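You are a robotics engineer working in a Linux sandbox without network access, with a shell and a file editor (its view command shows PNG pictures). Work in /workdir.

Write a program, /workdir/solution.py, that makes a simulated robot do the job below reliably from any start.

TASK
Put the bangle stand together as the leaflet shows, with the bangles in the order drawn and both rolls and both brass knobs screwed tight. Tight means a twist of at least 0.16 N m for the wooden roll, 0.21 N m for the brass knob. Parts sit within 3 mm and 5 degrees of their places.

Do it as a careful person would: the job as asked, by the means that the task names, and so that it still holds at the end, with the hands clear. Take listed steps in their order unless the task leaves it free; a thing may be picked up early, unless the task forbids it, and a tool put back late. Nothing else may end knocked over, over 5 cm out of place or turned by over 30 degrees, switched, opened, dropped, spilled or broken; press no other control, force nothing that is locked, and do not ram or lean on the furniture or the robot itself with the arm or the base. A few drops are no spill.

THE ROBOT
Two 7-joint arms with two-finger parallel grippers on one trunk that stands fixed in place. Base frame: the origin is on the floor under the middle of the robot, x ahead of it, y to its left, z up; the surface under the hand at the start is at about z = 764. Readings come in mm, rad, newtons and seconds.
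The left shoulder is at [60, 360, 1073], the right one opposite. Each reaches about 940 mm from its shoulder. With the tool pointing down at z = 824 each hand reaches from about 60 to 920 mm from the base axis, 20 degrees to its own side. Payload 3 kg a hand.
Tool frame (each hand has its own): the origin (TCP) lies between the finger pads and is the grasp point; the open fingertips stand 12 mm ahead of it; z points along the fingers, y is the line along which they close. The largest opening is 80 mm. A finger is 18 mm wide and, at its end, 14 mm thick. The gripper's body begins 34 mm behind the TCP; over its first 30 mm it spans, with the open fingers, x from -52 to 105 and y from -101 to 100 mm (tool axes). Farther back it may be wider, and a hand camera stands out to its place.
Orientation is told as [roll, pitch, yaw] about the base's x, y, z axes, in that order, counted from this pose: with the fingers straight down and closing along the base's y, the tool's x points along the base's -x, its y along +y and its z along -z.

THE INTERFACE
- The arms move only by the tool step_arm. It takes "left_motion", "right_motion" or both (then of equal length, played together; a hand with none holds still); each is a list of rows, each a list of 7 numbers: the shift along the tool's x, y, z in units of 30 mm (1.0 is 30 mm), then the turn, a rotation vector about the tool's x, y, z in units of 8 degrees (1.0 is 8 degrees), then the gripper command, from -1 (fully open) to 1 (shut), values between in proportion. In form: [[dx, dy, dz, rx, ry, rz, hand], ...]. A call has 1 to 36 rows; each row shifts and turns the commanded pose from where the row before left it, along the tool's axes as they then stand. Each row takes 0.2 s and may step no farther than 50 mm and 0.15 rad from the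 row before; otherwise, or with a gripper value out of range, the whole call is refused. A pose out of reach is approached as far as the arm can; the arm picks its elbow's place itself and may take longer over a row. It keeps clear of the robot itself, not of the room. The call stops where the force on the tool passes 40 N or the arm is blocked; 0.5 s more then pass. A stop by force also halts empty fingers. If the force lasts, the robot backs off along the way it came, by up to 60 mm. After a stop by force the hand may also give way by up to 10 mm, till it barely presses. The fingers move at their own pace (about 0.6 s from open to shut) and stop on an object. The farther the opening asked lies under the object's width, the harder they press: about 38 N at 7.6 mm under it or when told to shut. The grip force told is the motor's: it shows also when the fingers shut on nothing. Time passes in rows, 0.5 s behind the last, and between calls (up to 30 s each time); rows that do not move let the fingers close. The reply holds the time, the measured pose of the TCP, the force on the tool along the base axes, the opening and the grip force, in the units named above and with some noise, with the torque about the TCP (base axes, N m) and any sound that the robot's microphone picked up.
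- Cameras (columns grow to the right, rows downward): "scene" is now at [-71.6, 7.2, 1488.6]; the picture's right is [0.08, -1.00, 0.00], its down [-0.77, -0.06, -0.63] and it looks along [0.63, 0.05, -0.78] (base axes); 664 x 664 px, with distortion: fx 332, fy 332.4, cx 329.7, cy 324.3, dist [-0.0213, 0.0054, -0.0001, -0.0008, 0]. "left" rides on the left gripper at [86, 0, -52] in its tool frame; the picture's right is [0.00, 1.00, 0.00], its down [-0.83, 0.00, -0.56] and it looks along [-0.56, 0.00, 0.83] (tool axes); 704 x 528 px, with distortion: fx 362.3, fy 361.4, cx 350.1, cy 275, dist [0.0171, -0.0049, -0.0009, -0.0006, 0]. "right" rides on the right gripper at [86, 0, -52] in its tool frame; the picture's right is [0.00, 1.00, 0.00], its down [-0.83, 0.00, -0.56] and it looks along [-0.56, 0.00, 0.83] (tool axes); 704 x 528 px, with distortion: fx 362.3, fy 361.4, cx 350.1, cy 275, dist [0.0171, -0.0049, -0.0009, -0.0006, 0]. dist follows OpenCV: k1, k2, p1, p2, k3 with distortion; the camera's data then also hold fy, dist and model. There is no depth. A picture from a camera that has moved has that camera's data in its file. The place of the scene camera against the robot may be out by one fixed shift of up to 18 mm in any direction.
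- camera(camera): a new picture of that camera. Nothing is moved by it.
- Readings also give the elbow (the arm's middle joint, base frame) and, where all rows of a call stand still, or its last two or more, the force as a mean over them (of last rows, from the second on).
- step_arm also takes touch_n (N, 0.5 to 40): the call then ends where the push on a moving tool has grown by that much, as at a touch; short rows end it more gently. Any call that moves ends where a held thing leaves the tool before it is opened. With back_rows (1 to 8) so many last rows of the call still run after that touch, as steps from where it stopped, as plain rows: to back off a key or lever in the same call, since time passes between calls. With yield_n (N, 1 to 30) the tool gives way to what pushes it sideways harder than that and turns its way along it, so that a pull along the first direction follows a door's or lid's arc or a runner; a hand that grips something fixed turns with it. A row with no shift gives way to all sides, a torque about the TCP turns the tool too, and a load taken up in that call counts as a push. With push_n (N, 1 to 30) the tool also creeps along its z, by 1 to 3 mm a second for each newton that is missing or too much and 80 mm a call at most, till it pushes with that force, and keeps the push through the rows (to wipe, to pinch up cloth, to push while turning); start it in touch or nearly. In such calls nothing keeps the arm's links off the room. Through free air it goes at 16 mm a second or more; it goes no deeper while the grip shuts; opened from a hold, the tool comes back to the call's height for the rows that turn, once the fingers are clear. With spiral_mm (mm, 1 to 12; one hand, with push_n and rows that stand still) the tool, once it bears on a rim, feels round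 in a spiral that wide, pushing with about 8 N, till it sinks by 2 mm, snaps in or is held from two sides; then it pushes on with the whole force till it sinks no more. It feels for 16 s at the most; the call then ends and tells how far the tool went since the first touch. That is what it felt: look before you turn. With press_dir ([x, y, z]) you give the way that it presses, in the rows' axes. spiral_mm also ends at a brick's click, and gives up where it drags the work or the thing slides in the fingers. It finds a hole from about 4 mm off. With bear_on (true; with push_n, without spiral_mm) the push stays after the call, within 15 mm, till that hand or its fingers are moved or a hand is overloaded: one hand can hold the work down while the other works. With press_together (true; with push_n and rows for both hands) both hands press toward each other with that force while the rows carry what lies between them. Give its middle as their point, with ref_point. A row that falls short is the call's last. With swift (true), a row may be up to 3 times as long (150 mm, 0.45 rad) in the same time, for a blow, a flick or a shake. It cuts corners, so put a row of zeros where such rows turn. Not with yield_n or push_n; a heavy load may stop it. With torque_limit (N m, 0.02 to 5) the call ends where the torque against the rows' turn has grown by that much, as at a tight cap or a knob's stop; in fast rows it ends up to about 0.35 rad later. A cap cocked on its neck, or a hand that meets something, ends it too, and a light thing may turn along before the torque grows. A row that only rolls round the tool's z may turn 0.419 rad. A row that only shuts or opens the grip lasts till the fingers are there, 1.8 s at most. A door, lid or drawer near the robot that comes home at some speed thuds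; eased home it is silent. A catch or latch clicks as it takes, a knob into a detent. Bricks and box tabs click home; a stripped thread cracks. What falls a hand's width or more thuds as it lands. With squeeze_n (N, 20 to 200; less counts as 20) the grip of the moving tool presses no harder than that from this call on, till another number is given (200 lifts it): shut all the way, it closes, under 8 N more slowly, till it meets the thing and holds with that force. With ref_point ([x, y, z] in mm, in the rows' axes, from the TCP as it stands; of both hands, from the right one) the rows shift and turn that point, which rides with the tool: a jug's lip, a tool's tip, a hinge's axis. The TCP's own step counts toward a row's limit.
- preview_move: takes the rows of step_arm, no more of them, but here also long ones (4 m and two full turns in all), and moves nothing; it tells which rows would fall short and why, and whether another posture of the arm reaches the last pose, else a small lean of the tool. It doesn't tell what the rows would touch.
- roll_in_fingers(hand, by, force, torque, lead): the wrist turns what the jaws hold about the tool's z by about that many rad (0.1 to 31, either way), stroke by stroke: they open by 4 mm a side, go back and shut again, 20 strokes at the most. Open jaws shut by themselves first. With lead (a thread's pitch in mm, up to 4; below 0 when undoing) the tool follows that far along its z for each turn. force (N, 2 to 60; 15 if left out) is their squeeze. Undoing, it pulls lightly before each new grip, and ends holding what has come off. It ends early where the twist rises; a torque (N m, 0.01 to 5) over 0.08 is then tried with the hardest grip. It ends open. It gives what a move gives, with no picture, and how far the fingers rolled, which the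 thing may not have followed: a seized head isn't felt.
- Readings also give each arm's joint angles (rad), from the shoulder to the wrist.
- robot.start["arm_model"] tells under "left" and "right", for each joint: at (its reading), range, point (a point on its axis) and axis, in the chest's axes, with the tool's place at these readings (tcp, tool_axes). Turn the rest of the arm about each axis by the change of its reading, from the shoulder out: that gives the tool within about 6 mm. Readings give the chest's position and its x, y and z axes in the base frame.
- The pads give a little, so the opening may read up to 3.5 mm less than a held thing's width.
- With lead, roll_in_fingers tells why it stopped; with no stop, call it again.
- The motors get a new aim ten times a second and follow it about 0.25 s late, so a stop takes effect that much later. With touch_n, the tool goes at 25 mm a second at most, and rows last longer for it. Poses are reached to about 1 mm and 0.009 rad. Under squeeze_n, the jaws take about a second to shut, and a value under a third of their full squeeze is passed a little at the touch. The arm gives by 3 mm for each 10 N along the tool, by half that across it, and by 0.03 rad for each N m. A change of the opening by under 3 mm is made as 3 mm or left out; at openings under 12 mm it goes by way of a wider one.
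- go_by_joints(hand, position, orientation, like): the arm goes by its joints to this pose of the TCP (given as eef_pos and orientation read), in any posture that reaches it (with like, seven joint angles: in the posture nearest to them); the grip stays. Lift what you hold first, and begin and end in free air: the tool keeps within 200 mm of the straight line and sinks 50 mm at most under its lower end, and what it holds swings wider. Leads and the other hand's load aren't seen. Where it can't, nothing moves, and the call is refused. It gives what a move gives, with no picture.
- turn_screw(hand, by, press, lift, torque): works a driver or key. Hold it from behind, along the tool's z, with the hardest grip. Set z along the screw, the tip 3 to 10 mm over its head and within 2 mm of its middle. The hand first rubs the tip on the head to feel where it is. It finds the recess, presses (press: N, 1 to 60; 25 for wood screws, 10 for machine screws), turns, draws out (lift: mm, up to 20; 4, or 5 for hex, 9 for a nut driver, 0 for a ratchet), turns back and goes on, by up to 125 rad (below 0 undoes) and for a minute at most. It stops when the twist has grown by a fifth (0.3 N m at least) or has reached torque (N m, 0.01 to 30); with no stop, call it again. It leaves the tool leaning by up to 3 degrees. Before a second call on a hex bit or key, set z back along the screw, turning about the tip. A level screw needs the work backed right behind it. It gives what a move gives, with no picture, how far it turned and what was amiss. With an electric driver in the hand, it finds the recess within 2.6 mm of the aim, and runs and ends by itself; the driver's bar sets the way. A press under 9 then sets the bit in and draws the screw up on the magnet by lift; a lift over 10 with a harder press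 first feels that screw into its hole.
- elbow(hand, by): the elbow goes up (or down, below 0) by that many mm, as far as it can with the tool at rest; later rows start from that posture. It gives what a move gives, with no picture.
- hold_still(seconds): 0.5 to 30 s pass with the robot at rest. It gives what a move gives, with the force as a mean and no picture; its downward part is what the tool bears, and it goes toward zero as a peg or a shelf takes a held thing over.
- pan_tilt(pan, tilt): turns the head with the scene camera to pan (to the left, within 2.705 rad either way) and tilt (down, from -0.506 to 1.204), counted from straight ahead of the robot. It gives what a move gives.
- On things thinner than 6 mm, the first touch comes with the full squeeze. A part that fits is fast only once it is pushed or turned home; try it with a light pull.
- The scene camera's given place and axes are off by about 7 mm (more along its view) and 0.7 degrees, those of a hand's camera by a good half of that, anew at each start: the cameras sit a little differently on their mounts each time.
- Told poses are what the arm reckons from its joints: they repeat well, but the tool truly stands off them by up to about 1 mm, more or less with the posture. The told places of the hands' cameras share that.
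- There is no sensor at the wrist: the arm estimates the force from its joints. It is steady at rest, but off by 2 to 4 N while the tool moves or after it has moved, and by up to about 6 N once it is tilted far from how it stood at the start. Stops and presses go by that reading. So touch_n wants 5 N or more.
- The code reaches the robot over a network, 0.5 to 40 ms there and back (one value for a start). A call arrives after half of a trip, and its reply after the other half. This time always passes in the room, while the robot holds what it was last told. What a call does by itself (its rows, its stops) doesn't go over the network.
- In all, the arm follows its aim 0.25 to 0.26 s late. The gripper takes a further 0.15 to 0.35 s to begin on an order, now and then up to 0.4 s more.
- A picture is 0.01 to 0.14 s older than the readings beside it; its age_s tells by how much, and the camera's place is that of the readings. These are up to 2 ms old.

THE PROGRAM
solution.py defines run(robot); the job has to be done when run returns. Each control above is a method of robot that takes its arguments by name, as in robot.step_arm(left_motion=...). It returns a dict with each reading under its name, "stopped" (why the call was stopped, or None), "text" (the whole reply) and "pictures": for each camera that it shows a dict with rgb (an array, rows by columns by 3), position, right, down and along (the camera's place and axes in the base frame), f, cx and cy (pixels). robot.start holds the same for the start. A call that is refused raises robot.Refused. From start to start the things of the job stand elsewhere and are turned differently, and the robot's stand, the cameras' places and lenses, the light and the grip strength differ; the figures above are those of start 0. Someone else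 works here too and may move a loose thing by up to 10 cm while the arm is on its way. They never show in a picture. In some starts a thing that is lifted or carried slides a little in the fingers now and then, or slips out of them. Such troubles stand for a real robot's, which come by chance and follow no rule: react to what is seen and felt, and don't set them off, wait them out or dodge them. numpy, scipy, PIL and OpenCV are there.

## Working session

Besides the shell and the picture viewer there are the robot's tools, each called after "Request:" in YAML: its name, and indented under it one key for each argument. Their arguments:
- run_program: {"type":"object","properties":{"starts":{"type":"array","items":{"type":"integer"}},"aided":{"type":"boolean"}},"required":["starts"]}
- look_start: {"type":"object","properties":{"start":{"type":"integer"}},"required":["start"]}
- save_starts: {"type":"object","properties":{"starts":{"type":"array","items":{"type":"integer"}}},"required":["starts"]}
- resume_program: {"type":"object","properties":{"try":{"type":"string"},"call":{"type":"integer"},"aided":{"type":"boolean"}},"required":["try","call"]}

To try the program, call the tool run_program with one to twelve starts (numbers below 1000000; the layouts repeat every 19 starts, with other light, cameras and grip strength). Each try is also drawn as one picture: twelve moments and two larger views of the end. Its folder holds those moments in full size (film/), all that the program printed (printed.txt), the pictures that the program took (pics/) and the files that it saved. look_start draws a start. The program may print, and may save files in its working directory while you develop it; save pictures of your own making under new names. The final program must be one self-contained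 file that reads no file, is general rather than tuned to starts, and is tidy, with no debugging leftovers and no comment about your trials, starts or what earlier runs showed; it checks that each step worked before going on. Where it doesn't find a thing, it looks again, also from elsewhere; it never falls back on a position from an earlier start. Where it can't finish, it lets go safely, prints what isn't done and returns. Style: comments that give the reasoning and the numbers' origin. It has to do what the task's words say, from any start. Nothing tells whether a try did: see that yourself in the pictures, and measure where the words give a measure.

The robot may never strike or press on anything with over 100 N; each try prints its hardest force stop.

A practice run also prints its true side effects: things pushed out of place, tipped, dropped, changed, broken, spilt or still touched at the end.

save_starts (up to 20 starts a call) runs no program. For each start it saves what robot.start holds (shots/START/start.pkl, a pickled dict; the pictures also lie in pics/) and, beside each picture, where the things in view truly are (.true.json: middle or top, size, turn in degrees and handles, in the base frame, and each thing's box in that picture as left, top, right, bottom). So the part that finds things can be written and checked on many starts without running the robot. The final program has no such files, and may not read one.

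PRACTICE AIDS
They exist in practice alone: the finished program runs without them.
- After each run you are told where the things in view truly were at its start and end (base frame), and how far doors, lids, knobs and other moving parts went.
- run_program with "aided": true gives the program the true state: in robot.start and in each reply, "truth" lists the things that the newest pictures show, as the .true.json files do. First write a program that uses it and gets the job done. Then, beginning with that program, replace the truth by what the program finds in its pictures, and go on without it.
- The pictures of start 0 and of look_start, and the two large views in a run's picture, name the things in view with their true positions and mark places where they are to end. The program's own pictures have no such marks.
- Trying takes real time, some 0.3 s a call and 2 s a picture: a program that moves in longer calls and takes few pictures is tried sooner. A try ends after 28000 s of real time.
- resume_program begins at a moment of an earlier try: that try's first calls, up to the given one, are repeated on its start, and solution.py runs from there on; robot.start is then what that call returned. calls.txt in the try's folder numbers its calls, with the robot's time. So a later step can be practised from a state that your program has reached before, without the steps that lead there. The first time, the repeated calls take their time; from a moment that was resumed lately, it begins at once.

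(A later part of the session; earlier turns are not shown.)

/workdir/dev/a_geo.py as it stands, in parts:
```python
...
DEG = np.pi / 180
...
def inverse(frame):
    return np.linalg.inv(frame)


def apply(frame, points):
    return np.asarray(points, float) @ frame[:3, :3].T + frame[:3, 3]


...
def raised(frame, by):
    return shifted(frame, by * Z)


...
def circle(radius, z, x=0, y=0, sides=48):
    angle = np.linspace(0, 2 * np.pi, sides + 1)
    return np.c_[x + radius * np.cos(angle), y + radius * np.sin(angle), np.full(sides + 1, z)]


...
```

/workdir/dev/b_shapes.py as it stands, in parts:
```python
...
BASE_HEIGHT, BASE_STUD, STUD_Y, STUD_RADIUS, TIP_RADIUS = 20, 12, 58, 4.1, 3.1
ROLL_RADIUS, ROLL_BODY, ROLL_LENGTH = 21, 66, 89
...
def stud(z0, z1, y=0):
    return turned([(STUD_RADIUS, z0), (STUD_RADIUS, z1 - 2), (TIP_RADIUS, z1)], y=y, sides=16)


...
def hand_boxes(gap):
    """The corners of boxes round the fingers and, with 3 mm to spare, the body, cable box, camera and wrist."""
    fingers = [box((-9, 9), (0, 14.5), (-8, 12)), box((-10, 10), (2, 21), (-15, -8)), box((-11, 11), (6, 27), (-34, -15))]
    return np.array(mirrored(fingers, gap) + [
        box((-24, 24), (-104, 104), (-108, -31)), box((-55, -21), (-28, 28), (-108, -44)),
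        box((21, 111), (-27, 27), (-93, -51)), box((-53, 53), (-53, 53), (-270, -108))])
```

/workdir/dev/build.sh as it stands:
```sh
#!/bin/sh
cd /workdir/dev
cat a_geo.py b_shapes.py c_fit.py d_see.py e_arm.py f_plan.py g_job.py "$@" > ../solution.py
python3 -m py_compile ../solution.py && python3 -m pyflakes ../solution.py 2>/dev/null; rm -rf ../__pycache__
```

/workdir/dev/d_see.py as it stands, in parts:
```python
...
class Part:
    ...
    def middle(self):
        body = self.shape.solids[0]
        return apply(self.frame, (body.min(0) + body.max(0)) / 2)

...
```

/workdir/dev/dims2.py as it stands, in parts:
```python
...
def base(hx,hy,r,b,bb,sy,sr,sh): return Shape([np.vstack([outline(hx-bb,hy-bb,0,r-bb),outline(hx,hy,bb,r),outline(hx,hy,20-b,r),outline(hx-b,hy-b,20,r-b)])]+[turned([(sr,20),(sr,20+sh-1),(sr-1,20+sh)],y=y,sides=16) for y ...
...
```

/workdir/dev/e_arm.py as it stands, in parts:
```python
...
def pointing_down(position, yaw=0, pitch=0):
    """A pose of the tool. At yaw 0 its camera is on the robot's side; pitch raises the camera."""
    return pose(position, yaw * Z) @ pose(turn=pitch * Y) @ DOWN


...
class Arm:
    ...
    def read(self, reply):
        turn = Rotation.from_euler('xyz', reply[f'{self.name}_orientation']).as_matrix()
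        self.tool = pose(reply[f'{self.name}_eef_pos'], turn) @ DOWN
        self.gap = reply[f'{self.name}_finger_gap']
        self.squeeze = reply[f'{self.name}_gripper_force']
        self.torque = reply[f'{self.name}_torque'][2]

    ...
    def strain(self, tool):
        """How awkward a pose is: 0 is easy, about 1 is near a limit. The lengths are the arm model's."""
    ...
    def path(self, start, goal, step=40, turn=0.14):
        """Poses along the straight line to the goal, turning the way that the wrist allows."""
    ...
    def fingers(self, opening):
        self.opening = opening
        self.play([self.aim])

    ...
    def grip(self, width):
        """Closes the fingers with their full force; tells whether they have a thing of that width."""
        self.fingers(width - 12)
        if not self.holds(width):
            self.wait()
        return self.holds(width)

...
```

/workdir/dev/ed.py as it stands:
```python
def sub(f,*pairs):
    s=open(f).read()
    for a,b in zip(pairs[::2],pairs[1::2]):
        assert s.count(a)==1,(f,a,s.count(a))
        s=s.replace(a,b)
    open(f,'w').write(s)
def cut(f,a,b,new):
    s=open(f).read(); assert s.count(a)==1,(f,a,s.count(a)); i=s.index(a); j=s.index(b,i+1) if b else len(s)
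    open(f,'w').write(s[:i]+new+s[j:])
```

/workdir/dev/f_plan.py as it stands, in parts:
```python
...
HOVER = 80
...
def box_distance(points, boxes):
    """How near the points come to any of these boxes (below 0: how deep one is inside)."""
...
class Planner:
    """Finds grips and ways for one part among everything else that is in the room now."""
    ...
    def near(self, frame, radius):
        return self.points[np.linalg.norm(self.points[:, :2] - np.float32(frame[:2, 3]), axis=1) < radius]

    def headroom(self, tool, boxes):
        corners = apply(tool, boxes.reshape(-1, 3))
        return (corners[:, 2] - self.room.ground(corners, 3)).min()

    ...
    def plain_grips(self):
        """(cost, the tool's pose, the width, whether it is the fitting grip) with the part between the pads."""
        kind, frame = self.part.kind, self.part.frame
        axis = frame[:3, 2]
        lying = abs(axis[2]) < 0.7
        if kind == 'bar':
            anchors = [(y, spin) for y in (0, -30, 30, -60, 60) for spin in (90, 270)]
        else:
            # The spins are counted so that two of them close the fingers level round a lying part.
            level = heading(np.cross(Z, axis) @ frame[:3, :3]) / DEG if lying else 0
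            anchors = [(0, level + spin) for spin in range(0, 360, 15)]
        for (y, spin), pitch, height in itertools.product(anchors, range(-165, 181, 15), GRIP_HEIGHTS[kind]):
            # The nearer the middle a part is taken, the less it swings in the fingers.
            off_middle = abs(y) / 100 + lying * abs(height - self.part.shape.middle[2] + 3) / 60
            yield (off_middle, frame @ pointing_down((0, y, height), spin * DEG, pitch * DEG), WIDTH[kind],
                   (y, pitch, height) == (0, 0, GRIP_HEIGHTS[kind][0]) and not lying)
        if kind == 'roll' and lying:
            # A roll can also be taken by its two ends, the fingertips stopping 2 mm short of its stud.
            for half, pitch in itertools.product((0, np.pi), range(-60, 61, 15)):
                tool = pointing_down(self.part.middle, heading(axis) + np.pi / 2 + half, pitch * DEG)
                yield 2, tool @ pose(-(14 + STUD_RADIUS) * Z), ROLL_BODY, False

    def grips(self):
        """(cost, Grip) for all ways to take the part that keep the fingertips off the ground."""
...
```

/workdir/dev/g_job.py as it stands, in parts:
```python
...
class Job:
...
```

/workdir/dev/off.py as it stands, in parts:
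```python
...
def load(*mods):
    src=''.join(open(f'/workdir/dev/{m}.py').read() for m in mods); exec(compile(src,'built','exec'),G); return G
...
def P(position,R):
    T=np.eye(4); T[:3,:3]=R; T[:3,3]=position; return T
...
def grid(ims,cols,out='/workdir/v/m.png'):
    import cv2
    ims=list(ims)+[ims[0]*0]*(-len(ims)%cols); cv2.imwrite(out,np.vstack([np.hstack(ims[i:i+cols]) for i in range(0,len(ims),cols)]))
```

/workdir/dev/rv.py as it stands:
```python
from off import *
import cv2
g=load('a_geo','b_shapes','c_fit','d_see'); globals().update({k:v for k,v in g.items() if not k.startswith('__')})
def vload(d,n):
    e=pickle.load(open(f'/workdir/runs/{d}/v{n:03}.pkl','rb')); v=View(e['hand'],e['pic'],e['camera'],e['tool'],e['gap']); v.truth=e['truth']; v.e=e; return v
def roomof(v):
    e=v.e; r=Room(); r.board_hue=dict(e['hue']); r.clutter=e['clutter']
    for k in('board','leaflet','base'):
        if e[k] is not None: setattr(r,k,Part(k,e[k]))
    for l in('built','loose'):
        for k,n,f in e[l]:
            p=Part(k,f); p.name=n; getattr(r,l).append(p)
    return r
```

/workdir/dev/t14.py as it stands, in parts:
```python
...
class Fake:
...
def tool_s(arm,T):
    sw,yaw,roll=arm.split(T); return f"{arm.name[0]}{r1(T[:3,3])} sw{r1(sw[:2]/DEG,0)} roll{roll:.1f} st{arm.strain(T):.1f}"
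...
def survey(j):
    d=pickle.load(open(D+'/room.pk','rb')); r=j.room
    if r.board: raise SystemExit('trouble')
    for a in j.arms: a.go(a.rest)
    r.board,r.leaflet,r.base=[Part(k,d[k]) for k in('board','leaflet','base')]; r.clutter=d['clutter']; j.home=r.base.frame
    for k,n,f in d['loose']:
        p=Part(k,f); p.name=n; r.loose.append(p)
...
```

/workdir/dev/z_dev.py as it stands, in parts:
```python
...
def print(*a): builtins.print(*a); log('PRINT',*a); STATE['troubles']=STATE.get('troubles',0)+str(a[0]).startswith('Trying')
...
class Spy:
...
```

View /workdir/v/m.png

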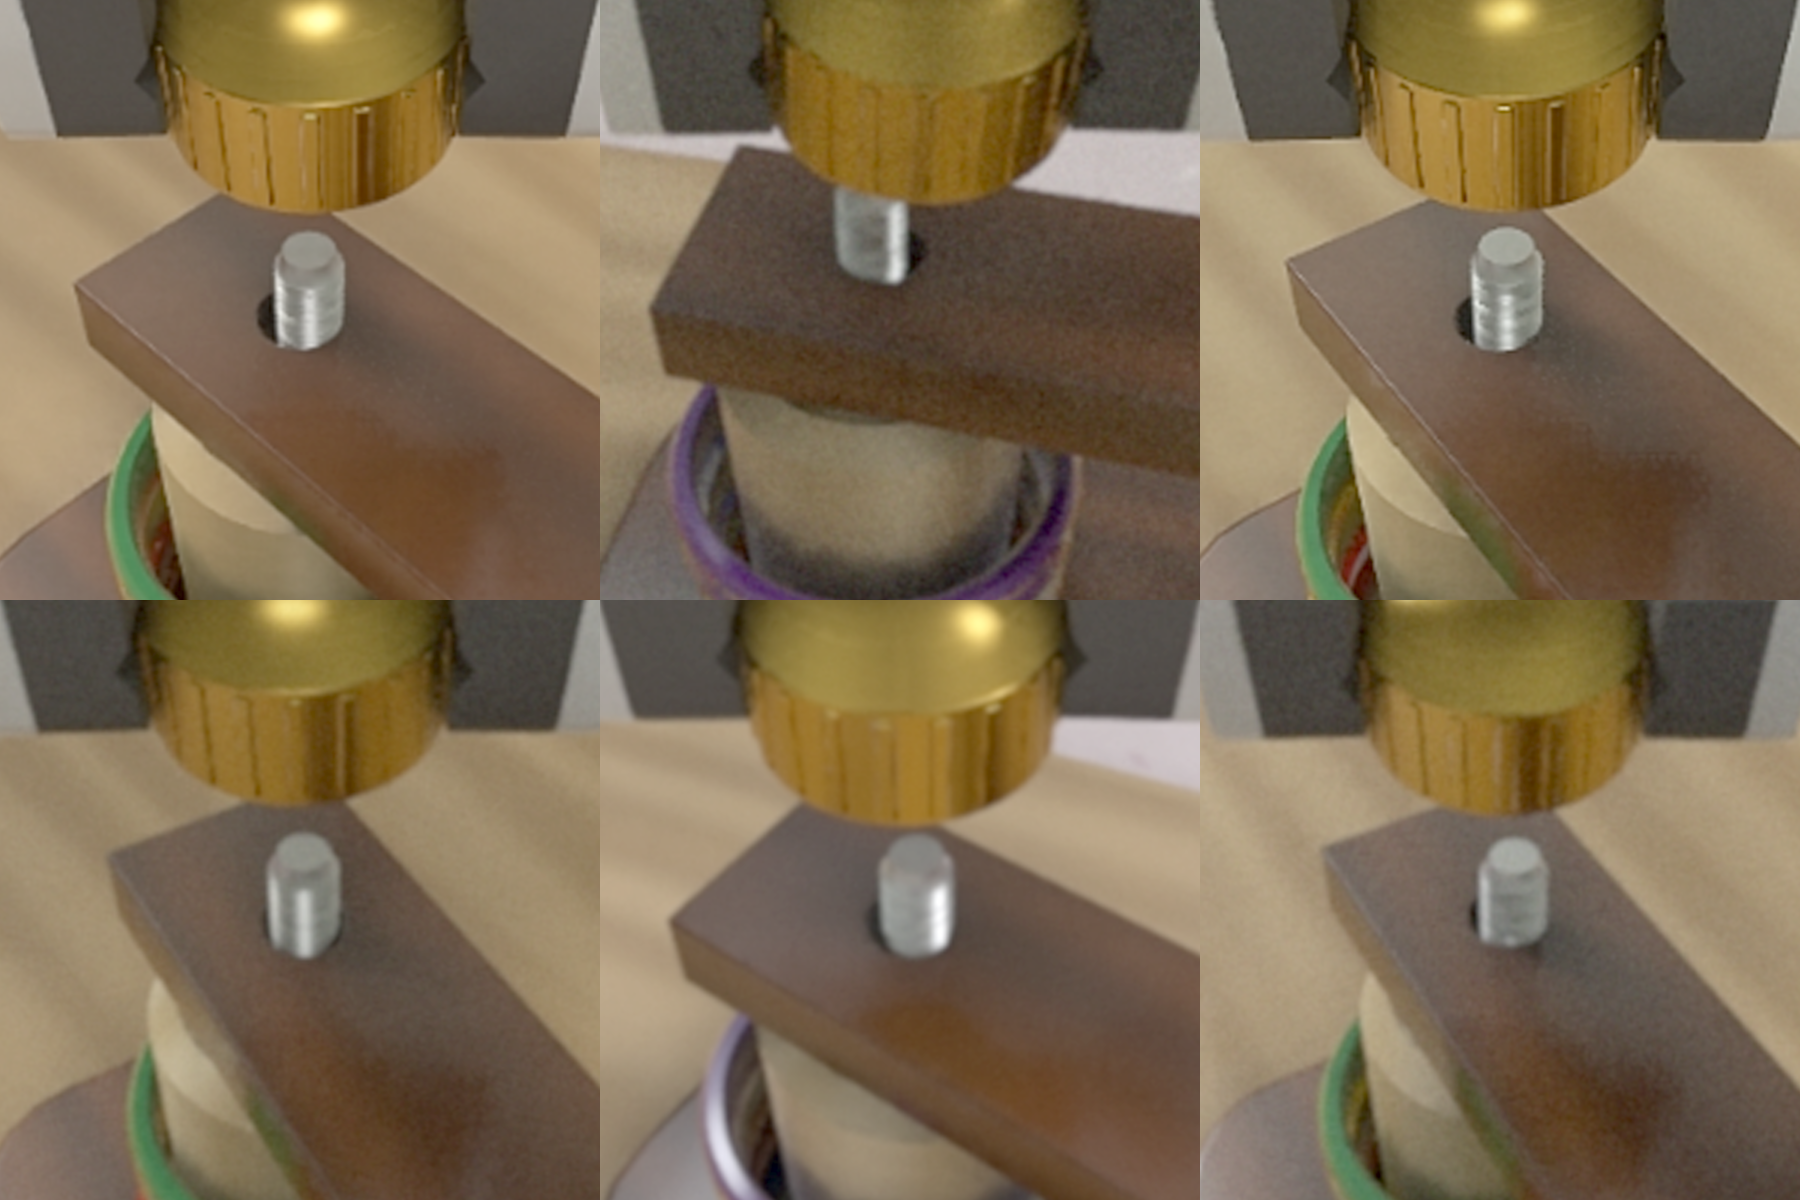

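```bash
cd /workdir/dev; ls /workdir/runs/009_start110 /workdir/runs/009_start110/pics; cat > /tmp/l15.py <<'E'
import sys; sys.path.insert(0,'/workdir/dev')
from rv import *
import glob
fs=sorted(glob.glob('/workdir/runs/009_start110/pics/*.png')); fs=[f for f in fs if 'right' in f][-2:]
ims=[cv2.resize(cv2.imread(f)[::-1,::-1],None,fx=1.3,fy=1.3) for f in fs]
d=pickle.load(open('/workdir/runs/009_start110/room.pk','rb'))
m=np.zeros_like(ims[0])+255
def px(p): return (int(450-(p[1]+250)*1.5),int(600-(p[0]-650)*1.5))
for p in d['clutter']: cv2.circle(m,px(p),2,(0,0,255),-1)
for k,n,f in d['loose']+[('leaflet','',d['leaflet']),('base','',d['base'])]:
    for p in Part(k,f).cloud:
        if p[2]<900: cv2.circle(m,px(p),1,(255,0,0),-1)
    print(n,Part(k,f).middle.round(),f[:3,2].round(2))
grid(ims+[m],2)
E
python3 /tmp/l15.py
```

```text
/workdir/runs/009_start110:
base0_left.pkl
base0_right.pkl
base1_left.pkl
base1_right.pkl
base2_left.pkl
base2_right.pkl
base3_left.pkl
base3_right.pkl
calls.txt
film
film.png
hov0_bangle_left.pkl
hov0_bar_right.pkl
hov1_bangle_left.pkl
hov1_bangle_right.pkl
hov2_bangle_left.pkl
hov2_bangle_right.pkl
hov3_bangle_right.pkl
hov3_roll_left.pkl
hov4_knob_left.pkl
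hov4_roll_right.pkl
hov5_knob_right.pkl
log.txt
pics
printed.txt
room.pk
scene.pkl
solution.py
sv0_left.pkl
sv0_right.pkl
sv1_left.pkl
sv1_right.pkl

/workdir/runs/009_start110/pics:
000_left.json
000_left.png
000_right.json
000_right.png
000_scene.json
000_scene.png
002_left.json
002_left.png
004_left.json
004_left.png
008_right.json
008_right.png
010_right.json
010_right.png
013_scene.json
013_scene.png
020_left.json
020_left.png
024_left.json
024_left.png
028_left.json
028_left.png
034_left.json
034_left.png
041_left.json
041_left.png
047_left.json
047_left.png
055_left.json
055_left.png
061_left.json
061_left.png
067_left.json
067_left.png
075_right.json
075_right.png
078_right.json
078_right.png
082_right.json
082_right.png
089_right.json
089_right.png
094_right.json
094_right.png
100_right.json
100_right.png
106_right.json
106_right.png
112_right.json
112_right.png
118_right.json
118_right.png
125_right.json
125_right.png
bar [714. -75. 778.] [-0. -0.  1.]
red bangle [ 560. -210.  780.] [ 0. -0.  1.]
green bangle [ 424. -195.  780.] [ 0. -0.  1.]
purple bangle [564. 246. 780.] [ 0. -0.  1.]
white bangle [ 328. -191.  771.] [-0. -0.  1.]
blue bangle [559. 150. 780.] [ 0. -0.  1.]
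yellow bangle [469. 245. 780.] [-0.  0.  1.]
knob [ 655. -280.  784.] [-0.  0.  1.]
knob [654. 221. 780.] [-0.11 -0.06  0.99]
roll [ 850. -204.  784.] [ 0.14 -0.99  0.  ]
roll [624.  99. 794.] [1.   0.09 0.  ]
 [862.  59. 897.] [-0. -0.  1.]
 [544. -30. 782.] [ 0. -0.  1.]
```

View /workdir/v/m.png

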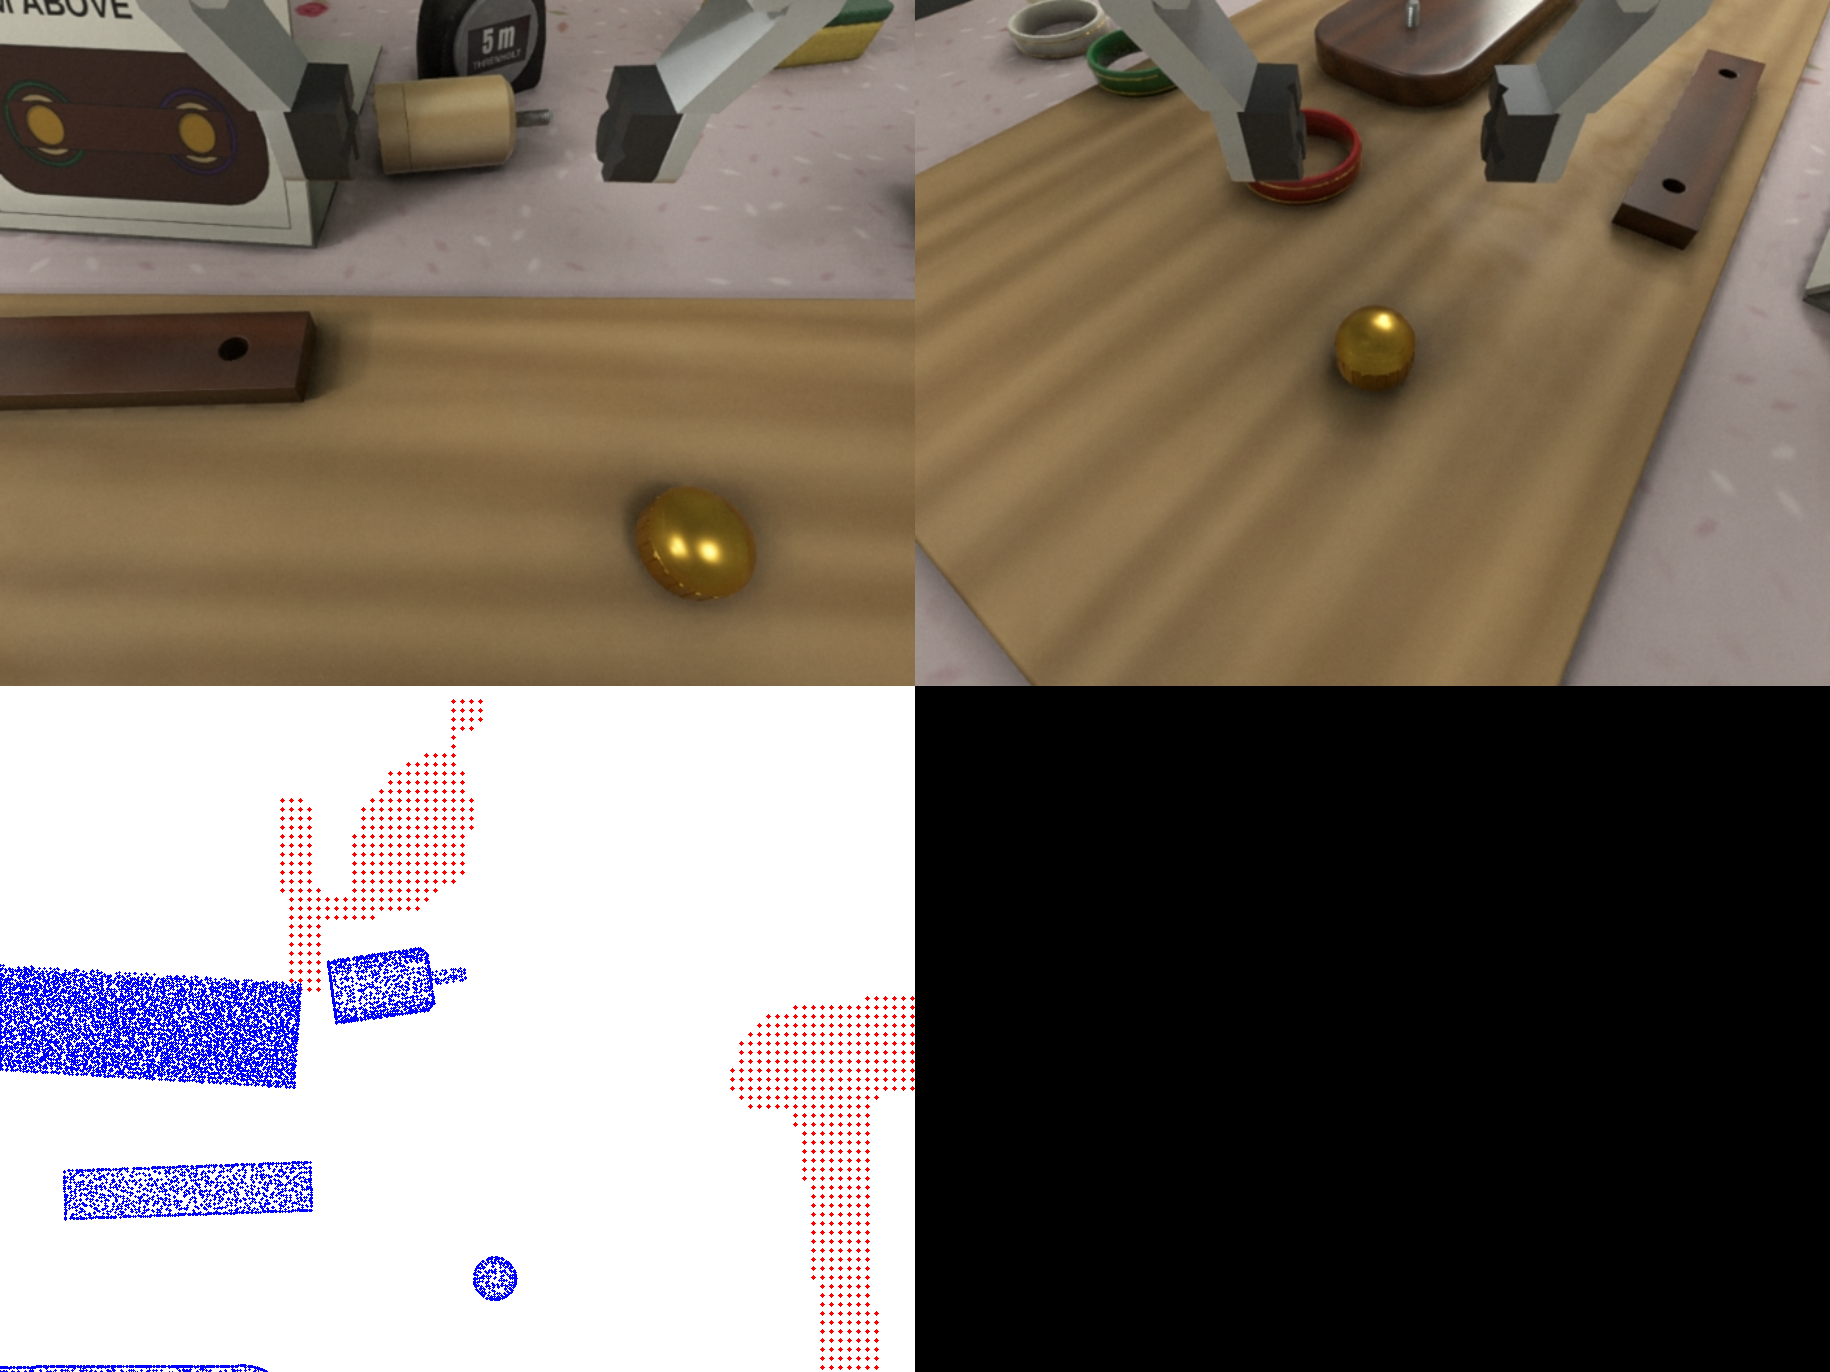

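```bash
cd /workdir/dev; export OMP_NUM_THREADS=1 OPENBLAS_NUM_THREADS=1; python3 - <<'E'
import sys; sys.path.insert(0,'/workdir/dev')
from ed import *
sub('f_plan.py',
"""            # A roll can also be taken by its two ends, the fingertips stopping 2 mm short of its stud.
""","""            # In a tight place a roll can be taken by its stud, 3 mm from its end face ...
            for (_, spin), pitch in itertools.product(anchors, (-90, 90)):
                yield 1.5, frame @ pointing_down((0, 0, ROLL_BODY + 12), spin * DEG, pitch * DEG), 2 * STUD_RADIUS, False
            # ... or by its two ends, the fingertips stopping 2 mm short of the stud.
""")
sub('e_arm.py',"self.fingers(width - 12)","self.fingers(max(0, width - 12))")
E
(python3 t14.py 0 2 > /tmp/o1.txt 2>&1 &  python3 t14.py 2 4 > /tmp/o2.txt 2>&1; wait); grep -v "bangle \[" /tmp/o1.txt /tmp/o2.txt -h | cut -c1-150 | grep -v knob
```

```text
/workdir/runs/009_start100
  take roll [825.0, 169.0, 794.0] L90 l[818.0, 156.0, 794.0] sw[39.0, -22.0] roll-0.1 st0.4 (53, 42) cpu4
    set [465.0, 172.0, 797.0] L0 l[465.0, 172.0, 808.0] sw[-45.0, -0.0] roll-1.2 st0.2
  take roll [465.0, 172.0, 797.0] L0 l[465.0, 172.0, 824.0] sw[0.0, 0.0] roll-0.4 st0.0 (53, 42) cpu5
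  take roll [930.0, -126.0, 784.0] L90 r[920.0, -138.0, 793.0] sw[46.0, -39.0] roll-2.6 st2.0 (77, 66) cpu9
    set [541.0, -132.0, 794.0] L90 r[541.0, -132.0, 808.0] sw[0.0, 0.0] roll-1.0 st0.0
  take roll [541.0, -132.0, 794.0] L90 r[545.0, -146.0, 794.0] sw[43.0, 12.0] roll-1.6 st0.1 (53, 42) cpu13
    set [544.0, -98.0, 806.0] L0 r[544.0, -98.0, 817.0] sw[43.0, 12.0] roll1.5 st0.1
  take roll [544.0, -98.0, 806.0] L0 r[544.0, -98.0, 833.0] sw[0.0, -0.0] roll0.6 st0.0 (53, 42) cpu14
  take bar [783.0, 14.0, 778.0] L0 l[783.0, 14.0, 789.0] sw[-15.0, -0.0] roll-0.6 st0.6 (43, 32) cpu20
    set [544.0, -158.0, 779.0] L0 l[544.0, -158.0, 786.0] sw[-15.0, 0.0] roll-0.2 st0.0
  take bar [544.0, -158.0, 779.0] L0 l[544.0, -158.0, 788.0] sw[0.0, 0.0] roll0.0 st0.0 (43, 32) cpu21
calls 285 rows 1571 cpu 24
/workdir/runs/009_start101
  take roll [765.0, 34.0, 793.0] L90 l[768.0, 32.0, 793.0] sw[-0.0, -0.0] roll0.5 st0.6 (53, 42) cpu4
    set [495.0, 196.0, 794.0] L90 l[495.0, 193.0, 790.0] sw[-0.0, -0.0] roll-0.4 st0.0
  take roll [495.0, 196.0, 794.0] L90 l[495.0, 181.0, 794.0] sw[45.0, -0.0] roll0.5 st0.0 (53, 42) cpu8
    set [720.0, 80.0, 806.0] L0 l[720.0, 80.0, 817.0] sw[-45.0, -0.0] roll-1.3 st0.0
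  take roll [720.0, 80.0, 806.0] L0 l[720.0, 80.0, 833.0] sw[0.0, -0.0] roll-0.4 st0.0 (53, 42) cpu9
  take roll [698.0, -15.0, 792.0] L90 r[697.0, -13.0, 792.0] sw[-0.0, -0.0] roll0.7 st0.0 (53, 42) cpu14
    set [722.0, -142.0, 794.0] L90 r[722.0, -139.0, 790.0] sw[0.0, 0.0] roll0.7 st0.0
  take roll [722.0, -142.0, 794.0] L90 r[719.0, -127.0, 794.0] sw[-43.0, -12.0] roll-0.2 st0.0 (53, 42) cpu18
    set [734.0, -40.0, 806.0] L0 r[734.0, -40.0, 817.0] sw[45.0, 0.0] roll1.2 st0.0
  take roll [734.0, -40.0, 806.0] L0 r[734.0, -40.0, 833.0] sw[0.0, 0.0] roll0.3 st0.1 (53, 42) cpu19
  take bar [785.0, 204.0, 778.0] L0 l[767.0, 206.0, 788.0] sw[0.0, -0.0] roll-0.7 st0.0 (80, 32) cpu23
calls 282 rows 1510 cpu 25
/workdir/runs/009_start103
  take roll [798.0, 113.0, 793.0] L90 l[799.0, 110.0, 793.0] sw[-13.0, -8.0] roll-0.1 st0.1 (53, 42) cpu4
    set [594.0, 95.0, 794.0] L90 l[594.0, 92.0, 790.0] sw[-15.0, 0.0] roll-0.6 st0.0
  take roll [594.0, 95.0, 794.0] L90 l[594.0, 80.0, 794.0] sw[45.0, -0.0] roll0.5 st0.0 (53, 42) cpu10
    set [595.0, -231.0, 806.0] L0 l[595.0, -231.0, 817.0] sw[-45.0, -0.0] roll-0.6 st0.1
  take roll [595.0, -231.0, 806.0] L0 r[595.0, -231.0, 833.0] sw[-0.0, -0.0] roll-1.0 st0.0 (53, 42) cpu11
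  take roll [867.0, -212.0, 794.0] L90 r[859.0, -215.0, 809.0] sw[10.0, -28.0] roll-0.5 st0.0 (77, 66) cpu16
    set [607.0, -280.0, 794.0] L90 r[607.0, -280.0, 808.0] sw[0.0, 0.0] roll-0.7 st0.0
  take roll [607.0, -280.0, 794.0] L90 r[611.0, -295.0, 794.0] sw[43.0, 12.0] roll-1.3 st0.0 (53, 42) cpu20
    set [715.0, -381.0, 806.0] L0 r[715.0, -381.0, 817.0] sw[39.0, -22.0] roll1.1 st0.0
  take roll [715.0, -381.0, 806.0] L0 r[715.0, -381.0, 833.0] sw[0.0, -0.0] roll0.3 st0.0 (53, 42) cpu21
    set [595.0, -216.0, 780.0] L0 l[595.0, -216.0, 784.0] sw[0.0, 0.0] roll-0.1 st0.8
  take bar [865.0, -83.0, 778.0] L0 r[850.0, -141.0, 789.0] sw[14.0, -4.0] roll0.5 st1.0 (43, 32) cpu28
    set [595.0, -261.0, 779.0] L0 r[595.0, -321.0, 786.0] sw[15.0, 0.0] roll1.0 st0.0
  take bar [595.0, -261.0, 779.0] L0 r[595.0, -261.0, 788.0] sw[-0.0, 0.0] roll0.6 st0.0 (43, 32) cpu29
calls 309 rows 1698 cpu 32
/workdir/runs/009_start110
  take roll [624.0, 99.0, 794.0] L90 l[639.0, 100.0, 794.0] sw[-3.0, 30.0] roll-2.2 st0.5 (53, 42) cpu3
    set [684.0, 106.0, 806.0] L0 l[684.0, 106.0, 817.0] sw[52.0, -30.0] roll0.3 st0.0
  take roll [684.0, 106.0, 806.0] L0 l[684.0, 106.0, 833.0] sw[0.0, -0.0] roll-0.9 st0.0 (53, 42) cpu4
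Trying again, as no grip fits the roll.
trouble
calls 27 rows 206 cpu 5
```

```bash
cd /workdir/dev; export OMP_NUM_THREADS=1 OPENBLAS_NUM_THREADS=1; cat > /tmp/g15.py <<'E'
import sys; sys.argv=['x','0','0']+sys.argv[1:]; sys.path.insert(0,'/workdir/dev')
exec(open('/workdir/dev/t14.py').read())
D='/workdir/runs/'+sys.argv[3]; j=Job(Fake()); j.survey(); r=j.room
p=max((p for p in r.loose if p.kind=='roll'),key=lambda p:p.middle[0]); P=Planner(r,p)
rows=[]
for cost,g in P.grips():
    arm=j.arms[1]; st=max(arm.strain(g.tool),arm.strain(raised(g.tool,HOVER)))
    b=hand_boxes(g.opening); o=P.near(g.tool,300)
    d=[min(box_distance(apply(inverse(raised(g.tool,z)),o),b[i:i+1]) for z in (0,12,28,50,80)) for i in range(len(b))]
    own=min(box_distance(apply(inverse(raised(g.tool,z))@p.frame,p.shape.skin),b) for z in (0,12,28))
    if own>-1 and (st<np.inf or g.width<10): rows.append((min(d),f"w{g.width} o{g.opening:.0f} c{cost:.1f} {tool_s(arm,g.tool)} st{st:.1f} head{P.headroom(g.tool,b):.0f} own{own:.1f} {np.round(d).astype(int)}"))
for _,s in sorted(rows,key=lambda x:-x[0])[:25]: print(s)
E
python3 /tmp/g15.py 009_start110; echo; python3 /tmp/g15.py 009_start100 | head -12;  echo; python3 /tmp/g15.py 009_start103 | head -12
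```

```text
w66 o77 c2.4 r[838.0, -206.0, 797.0] sw[6.0, -45.0] roll2.2 st1.1 st1.1 head18 own2.0 [25  2 25 -1 25 -5 -5 25 22 25]
w66 o77 c2.4 r[838.0, -206.0, 797.0] sw[6.0, -45.0] roll-0.9 st0.6 st0.6 head-18 own2.0 [ 2 25 -1 25 -5 25 -5 25 25 25]
w42 o80 c3.6 r[838.0, -209.0, 785.0] sw[2.0, -15.0] roll0.7 st0.1 st0.1 head-4 own6.6 [25  4 25  3 25  1 -6  2 25  3]
w42 o80 c3.8 r[841.0, -233.0, 785.0] sw[2.0, -15.0] roll0.8 st0.1 st0.1 head-4 own6.6 [25  5 25  4 25  3 -9 14 25 25]
w42 o80 c3.6 r[840.0, -221.0, 785.0] sw[2.0, -15.0] roll0.7 st0.1 st0.1 head-4 own6.6 [25  6 25  5 25  3 -9  3 25 15]
w8.2 o80 c3.9 r[828.0, -253.0, 776.0] sw[2.0, -15.0] roll0.8 st0.0 st0.0 head-13 own2.0 [25 22 25 21 25 17 -9 25 25 25]
w8.2 o80 c3.9 r[828.0, -253.0, 776.0] sw[2.0, -15.0] roll-2.4 st0.6 st0.6 head-13 own2.0 [22 25 21 25 17 25 -9 25 -6 25]
w66 o77 c2.3 r[841.0, -206.0, 800.0] sw[4.0, -30.0] roll-0.9 st0.0 st0.0 head16 own2.1 [ -1  25  -3  25  -7  25 -12  22  25  25]
w66 o77 c2.3 r[841.0, -206.0, 800.0] sw[4.0, -30.0] roll2.3 st0.6 st0.6 head21 own2.1 [ 25  -1  25  -3  25  -7 -12  25   7  25]
w42 o80 c3.8 r[841.0, -233.0, 785.0] sw[2.0, -15.0] roll-2.4 st0.8 st0.8 head-4 own6.6 [  5  25   4  25   3  25  -9  25 -13  25]
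w42 o80 c3.6 r[840.0, -221.0, 785.0] sw[2.0, -15.0] roll-2.4 st0.8 st0.8 head-4 own6.6 [  6  25   5  25   3  25  -9  25 -13  15]
w42 o80 c3.6 r[838.0, -209.0, 785.0] sw[2.0, -15.0] roll-2.4 st0.8 st0.8 head-4 own6.6 [  4  25   3  25   1  25  -6  25 -13   3]
w42 o53 c2.1 r[851.0, -207.0, 789.0] sw[2.0, -15.0] roll0.7 st0.2 st0.2 head2 own1.7 [ 25   4  25   3  25   1 -16  -4  25   1]
w8.2 o80 c3.0 r[827.0, -253.0, 784.0] sw[-0.0, -0.0] roll0.8 st0.5 st0.5 head8 own2.0 [ 25  24  25  18  25  12 -16  25  25  25]
w8.2 o80 c3.0 r[827.0, -253.0, 784.0] sw[-0.0, -0.0] roll-2.4 st1.1 st1.1 head8 own2.0 [ 24  25  18  25  12  25 -16  25  -9  25]
w42 o53 c2.1 r[852.0, -219.0, 789.0] sw[2.0, -15.0] roll0.7 st0.2 st0.2 head2 own1.6 [ 25   6  25   5  25   3 -18   1  25  12]
w42 o80 c3.6 r[865.0, -217.0, 792.0] sw[2.0, -15.0] roll0.7 st0.4 st0.4 head2 own1.6 [ 25  -4  25  -2  25  -6 -18   1  24   9]
w42 o53 c2.3 r[854.0, -231.0, 789.0] sw[2.0, -15.0] roll0.8 st0.2 st0.2 head2 own1.6 [ 25   5  25   4  25   3 -18  13  25  24]
w42 o80 c3.6 r[864.0, -205.0, 792.0] sw[2.0, -15.0] roll0.7 st0.4 st0.4 head2 own1.7 [ 25  -6  25  -2  25  -6 -19  -4  24  -2]
w42 o80 c3.8 r[867.0, -229.0, 792.0] sw[2.0, -15.0] roll0.8 st0.4 st0.4 head2 own1.6 [ 25  -6  25  -3  25  -6 -20  11  25  21]
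w42 o53 c2.1 r[851.0, -207.0, 789.0] sw[2.0, -15.0] roll-2.4 st0.9 st0.9 head2 own1.7 [  4  25   3  25   1  25 -16  25 -21   1]
w42 o53 c2.1 r[852.0, -219.0, 789.0] sw[2.0, -15.0] roll-2.4 st0.9 st0.9 head2 own1.6 [  6  25   5  25   3  25 -18  25 -21  12]
w42 o53 c2.3 r[854.0, -231.0, 789.0] sw[2.0, -15.0] roll-2.4 st0.9 st0.9 head2 own1.6 [  5  25   4  25   3  25 -18  25 -21  24]
w42 o80 c3.6 r[864.0, -205.0, 792.0] sw[2.0, -15.0] roll-2.4 st1.1 st1.1 head2 own1.7 [ -6  25  -2  25  -6  25 -19  19 -21  -2]
w42 o80 c3.6 r[865.0, -217.0, 792.0] sw[2.0, -15.0] roll-2.4 st1.1 st1.1 head2 own1.6 [ -4  25  -2  25  -6  25 -18  20 -21   9]

w66 o77 c2.5 r[920.0, -138.0, 793.0] sw[46.0, -39.0] roll0.6 st1.1 st1.1 head-51 own2.3 [18 25 25 25 25 25 25 25 25 25]
w66 o77 c2.5 r[920.0, -138.0, 793.0] sw[46.0, -39.0] roll-2.6 st2.0 st2.0 head3 own2.3 [25 18 25 25 25 25 25 25 25 25]
w8.2 o80 c4.0 r[877.0, -119.0, 776.0] sw[11.0, -10.0] roll1.5 stinf stinf head-22 own2.0 [ 25  -3  25  -3  25  -6 -19  25  25  25]
w8.2 o80 c4.0 r[877.0, -119.0, 776.0] sw[11.0, -10.0] roll-1.6 stinf stinf head-22 own2.0 [ -3  25  -3  25  -6  25 -19  25  25  25]
w8.2 o19 c2.5 r[895.0, -97.0, 784.0] sw[11.0, -10.0] roll1.5 stinf stinf head2 own2.0 [ 20  -3  25  -3  25  -6 -24  23  10  25]
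w8.2 o19 c2.5 r[895.0, -97.0, 784.0] sw[11.0, -10.0] roll-1.6 stinf stinf head2 own2.0 [ -3  20  -3  25  -6  25 -24  21  25  25]
w8.2 o80 c3.0 r[876.0, -120.0, 784.0] sw[0.0, 0.0] roll-1.8 stinf stinf head-1 own2.0 [ -2  25  -3  25  -8  25 -24  25  25  23]
w8.2 o80 c3.0 r[876.0, -120.0, 784.0] sw[0.0, 0.0] roll1.4 stinf stinf head-1 own2.0 [ 25  -2  25  -3  25  -8 -24  25  22  23]
w8.2 o80 c4.0 r[877.0, -119.0, 792.0] sw[-11.0, 10.0] roll-1.9 stinf stinf head2 own2.0 [ -2  25  -3  25  -9  25 -24  19  25  -6]
w8.2 o80 c4.0 r[877.0, -119.0, 792.0] sw[-11.0, 10.0] roll1.2 stinf stinf head2 own2.0 [ 25  -2  25  -3  25  -9 -24  24  11  -6]
w8.2 o19 c1.5 r[895.0, -97.0, 784.0] sw[0.0, 0.0] roll-1.8 stinf stinf head8 own2.0 [ -2  23  -3  25  -8  25 -24  11  18  -5]
w8.2 o19 c1.5 r[895.0, -97.0, 784.0] sw[0.0, 0.0] roll1.3 stinf stinf head8 own2.0 [ 23  -2  25  -3  25  -8 -24  14   2  -5]

w8.2 o80 c3.0 r[854.0, -265.0, 794.0] sw[-0.0, -0.0] roll-2.1 stinf stinf head9 own2.0 [25 25 25 25 25 25 21 25 25 25]
w8.2 o80 c3.0 r[854.0, -265.0, 794.0] sw[-0.0, -0.0] roll1.0 stinf stinf head9 own2.0 [25 25 25 25 25 25 21 25 25 25]
w42 o53 c2.0 r[868.0, -215.0, 798.0] sw[5.0, -14.0] roll1.0 st0.5 st0.5 head2 own1.6 [25 25 25 25 25 25 21 25 25 25]
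w42 o53 c2.0 r[868.0, -215.0, 798.0] sw[5.0, -14.0] roll-2.1 st0.9 st0.9 head2 own1.6 [25 25 25 25 25 25 21 25 25 25]
w42 o80 c3.7 r[864.0, -242.0, 794.0] sw[5.0, -14.0] roll1.0 st0.3 st0.3 head-4 own6.6 [25 25 25 25 25 25 18 25 25 25]
w42 o80 c3.7 r[864.0, -242.0, 794.0] sw[5.0, -14.0] roll-2.1 st0.8 st0.8 head-4 own6.6 [25 25 25 25 25 25 18 25 25 25]
w42 o53 c2.1 r[872.0, -226.0, 798.0] sw[5.0, -14.0] roll-2.1 st1.0 st1.0 head2 own1.6 [25 25 25 25 25 25 18 25 25 25]
w42 o53 c2.1 r[872.0, -226.0, 798.0] sw[5.0, -14.0] roll1.0 st0.5 st0.5 head2 own1.6 [25 25 25 25 25 25 18 25 25 25]
w42 o53 c2.2 r[876.0, -238.0, 798.0] sw[5.0, -14.0] roll1.0 st0.6 st0.6 head2 own1.7 [25 25 25 25 25 25 17 25 25 25]
w42 o53 c2.2 r[876.0, -238.0, 798.0] sw[5.0, -14.0] roll-2.1 st1.0 st1.0 head2 own1.7 [25 25 25 25 25 25 17 25 25 25]
w42 o80 c3.5 r[856.0, -219.0, 794.0] sw[5.0, -14.0] roll-2.1 st0.7 st0.7 head-4 own6.6 [25 25 25 25 25 25 17 25 25 25]
w42 o80 c3.5 r[856.0, -219.0, 794.0] sw[5.0, -14.0] roll1.0 st0.3 st0.3 head-4 own6.6 [25 25 25 25 25 25 17 25 25 25]
```

```bash
cd /workdir/dev; python3 - <<'E'
import pickle,numpy as np
for s in (110,100,103):
    d=pickle.load(open(f'/workdir/runs/009_start{s}/room.pk','rb')); c=d['clutter']; print(np.unique(c[:,2]),d['board'][:3,3])
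    n=c[(abs(c[:,0]-900)<80)&(abs(c[:,1]+200)<100)]; print(np.unique(n[:,2]))
E
cat t13.py; ls -la /workdir/runs/009_start110/room.pk
```

```text
[ 774.  794.  814.  839.  864.  894.  924.  954.  984. 1014.] [579.30872523 -29.69416608 761.85469438]
[ 774.  794.  814.  839.  864.  894.  924.  954.  984. 1014.]
[ 774.  794.  814.  839.  864.  894.  924.  954.  984. 1014.] [679.43450555  21.90811641 762.59065594]
[]
[ 774.  794.  814.  839.  864.  894.  924.  954.  984. 1014.] [729.70546316 -81.11866095 761.90771823]
[]
from off import *
import cv2
g=load('a_geo','b_shapes','c_fit','d_see'); globals().update({k:v for k,v in g.items() if not k.startswith('__')})
cal=pickle.load(open('calf.pkl','rb')); rng=np.random.default_rng(0)
for d in sorted(glob.glob('/workdir/runs/009_*'))[int(sys.argv[1]):int(sys.argv[2])]:
    V=list(views(d,'sv*',cal)); room=Room(); room.take_in(V); o=[]
    im=np.zeros((530,720,3),np.float32); n=np.zeros((530,720,1))
    for v in V:
        a,m=v.from_above(v.rgb); im+=a*m[...,None]; n+=m[...,None]
    im=np.uint8(im/np.maximum(n,1))[:,:,::-1].copy()
    for p in room.clutter: 
        i,j=np.int32((p[:2]-MAP_CORNER)/CELL); im[i,j]=(0,255,0) if p[2]<850 else (255,0,255)
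    cv2.imwrite(f'/tmp/cl_{d[-3:]}.png',im[::-1,::-1])
    pickle.dump(dict(board=room.board.frame,leaflet=room.leaflet.frame,base=room.base.frame,loose=[(p.kind,p.name,p.frame) for p in room.loose],clutter=room.clutter,hue=room.board_hue),open(d+'/room.pk','wb'))
    for v in views(d,'hov*',cal):
        k=v.name.split('_')[-2]; p=min([p for p in room.loose if p.kind==k],key=lambda p:apart(p.frame,v.tool)); nm=p.name
        s=room.refine(p,[v],4,4); h=room.name_by_hue(p,[v]); c=apply(p.frame,p.shape.middle)
        e=min([c-t['centre'] for t in v.truth if t['name'].endswith(k)],key=np.linalg.norm)
        o.append(f"{p.name.split()[0]}{'!' if nm!=p.name else ''} {s:.2f} h{h:.1f} {np.hypot(*e[:2]):.1f},{e[2]:.0f}"+(f" L{lean(p.frame)/DEG:.0f}" if lean(p.frame)>.03 else ''))
    print(d[-8:],' | '.join(o),flush=True)
-rw-r--r-- 1 agent agent 646721 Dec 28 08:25 /workdir/runs/009_start110/room.pk
```

```bash
cd /workdir/dev; cat > y_survey.py <<'E'
def run(robot):
    j=STATE['job']=Job(Spy(robot)); j.survey(); r=j.room
    pickle.dump(dict(board=r.board.frame,leaflet=r.leaflet and r.leaflet.frame,base=r.base.frame,loose=[(p.kind,p.name,p.frame) for p in r.loose],clutter=r.clutter,hue=r.board_hue),open('room.pk','wb'))
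E
./build.sh z_dev.py y_survey.py
```

```text
(no output)
```

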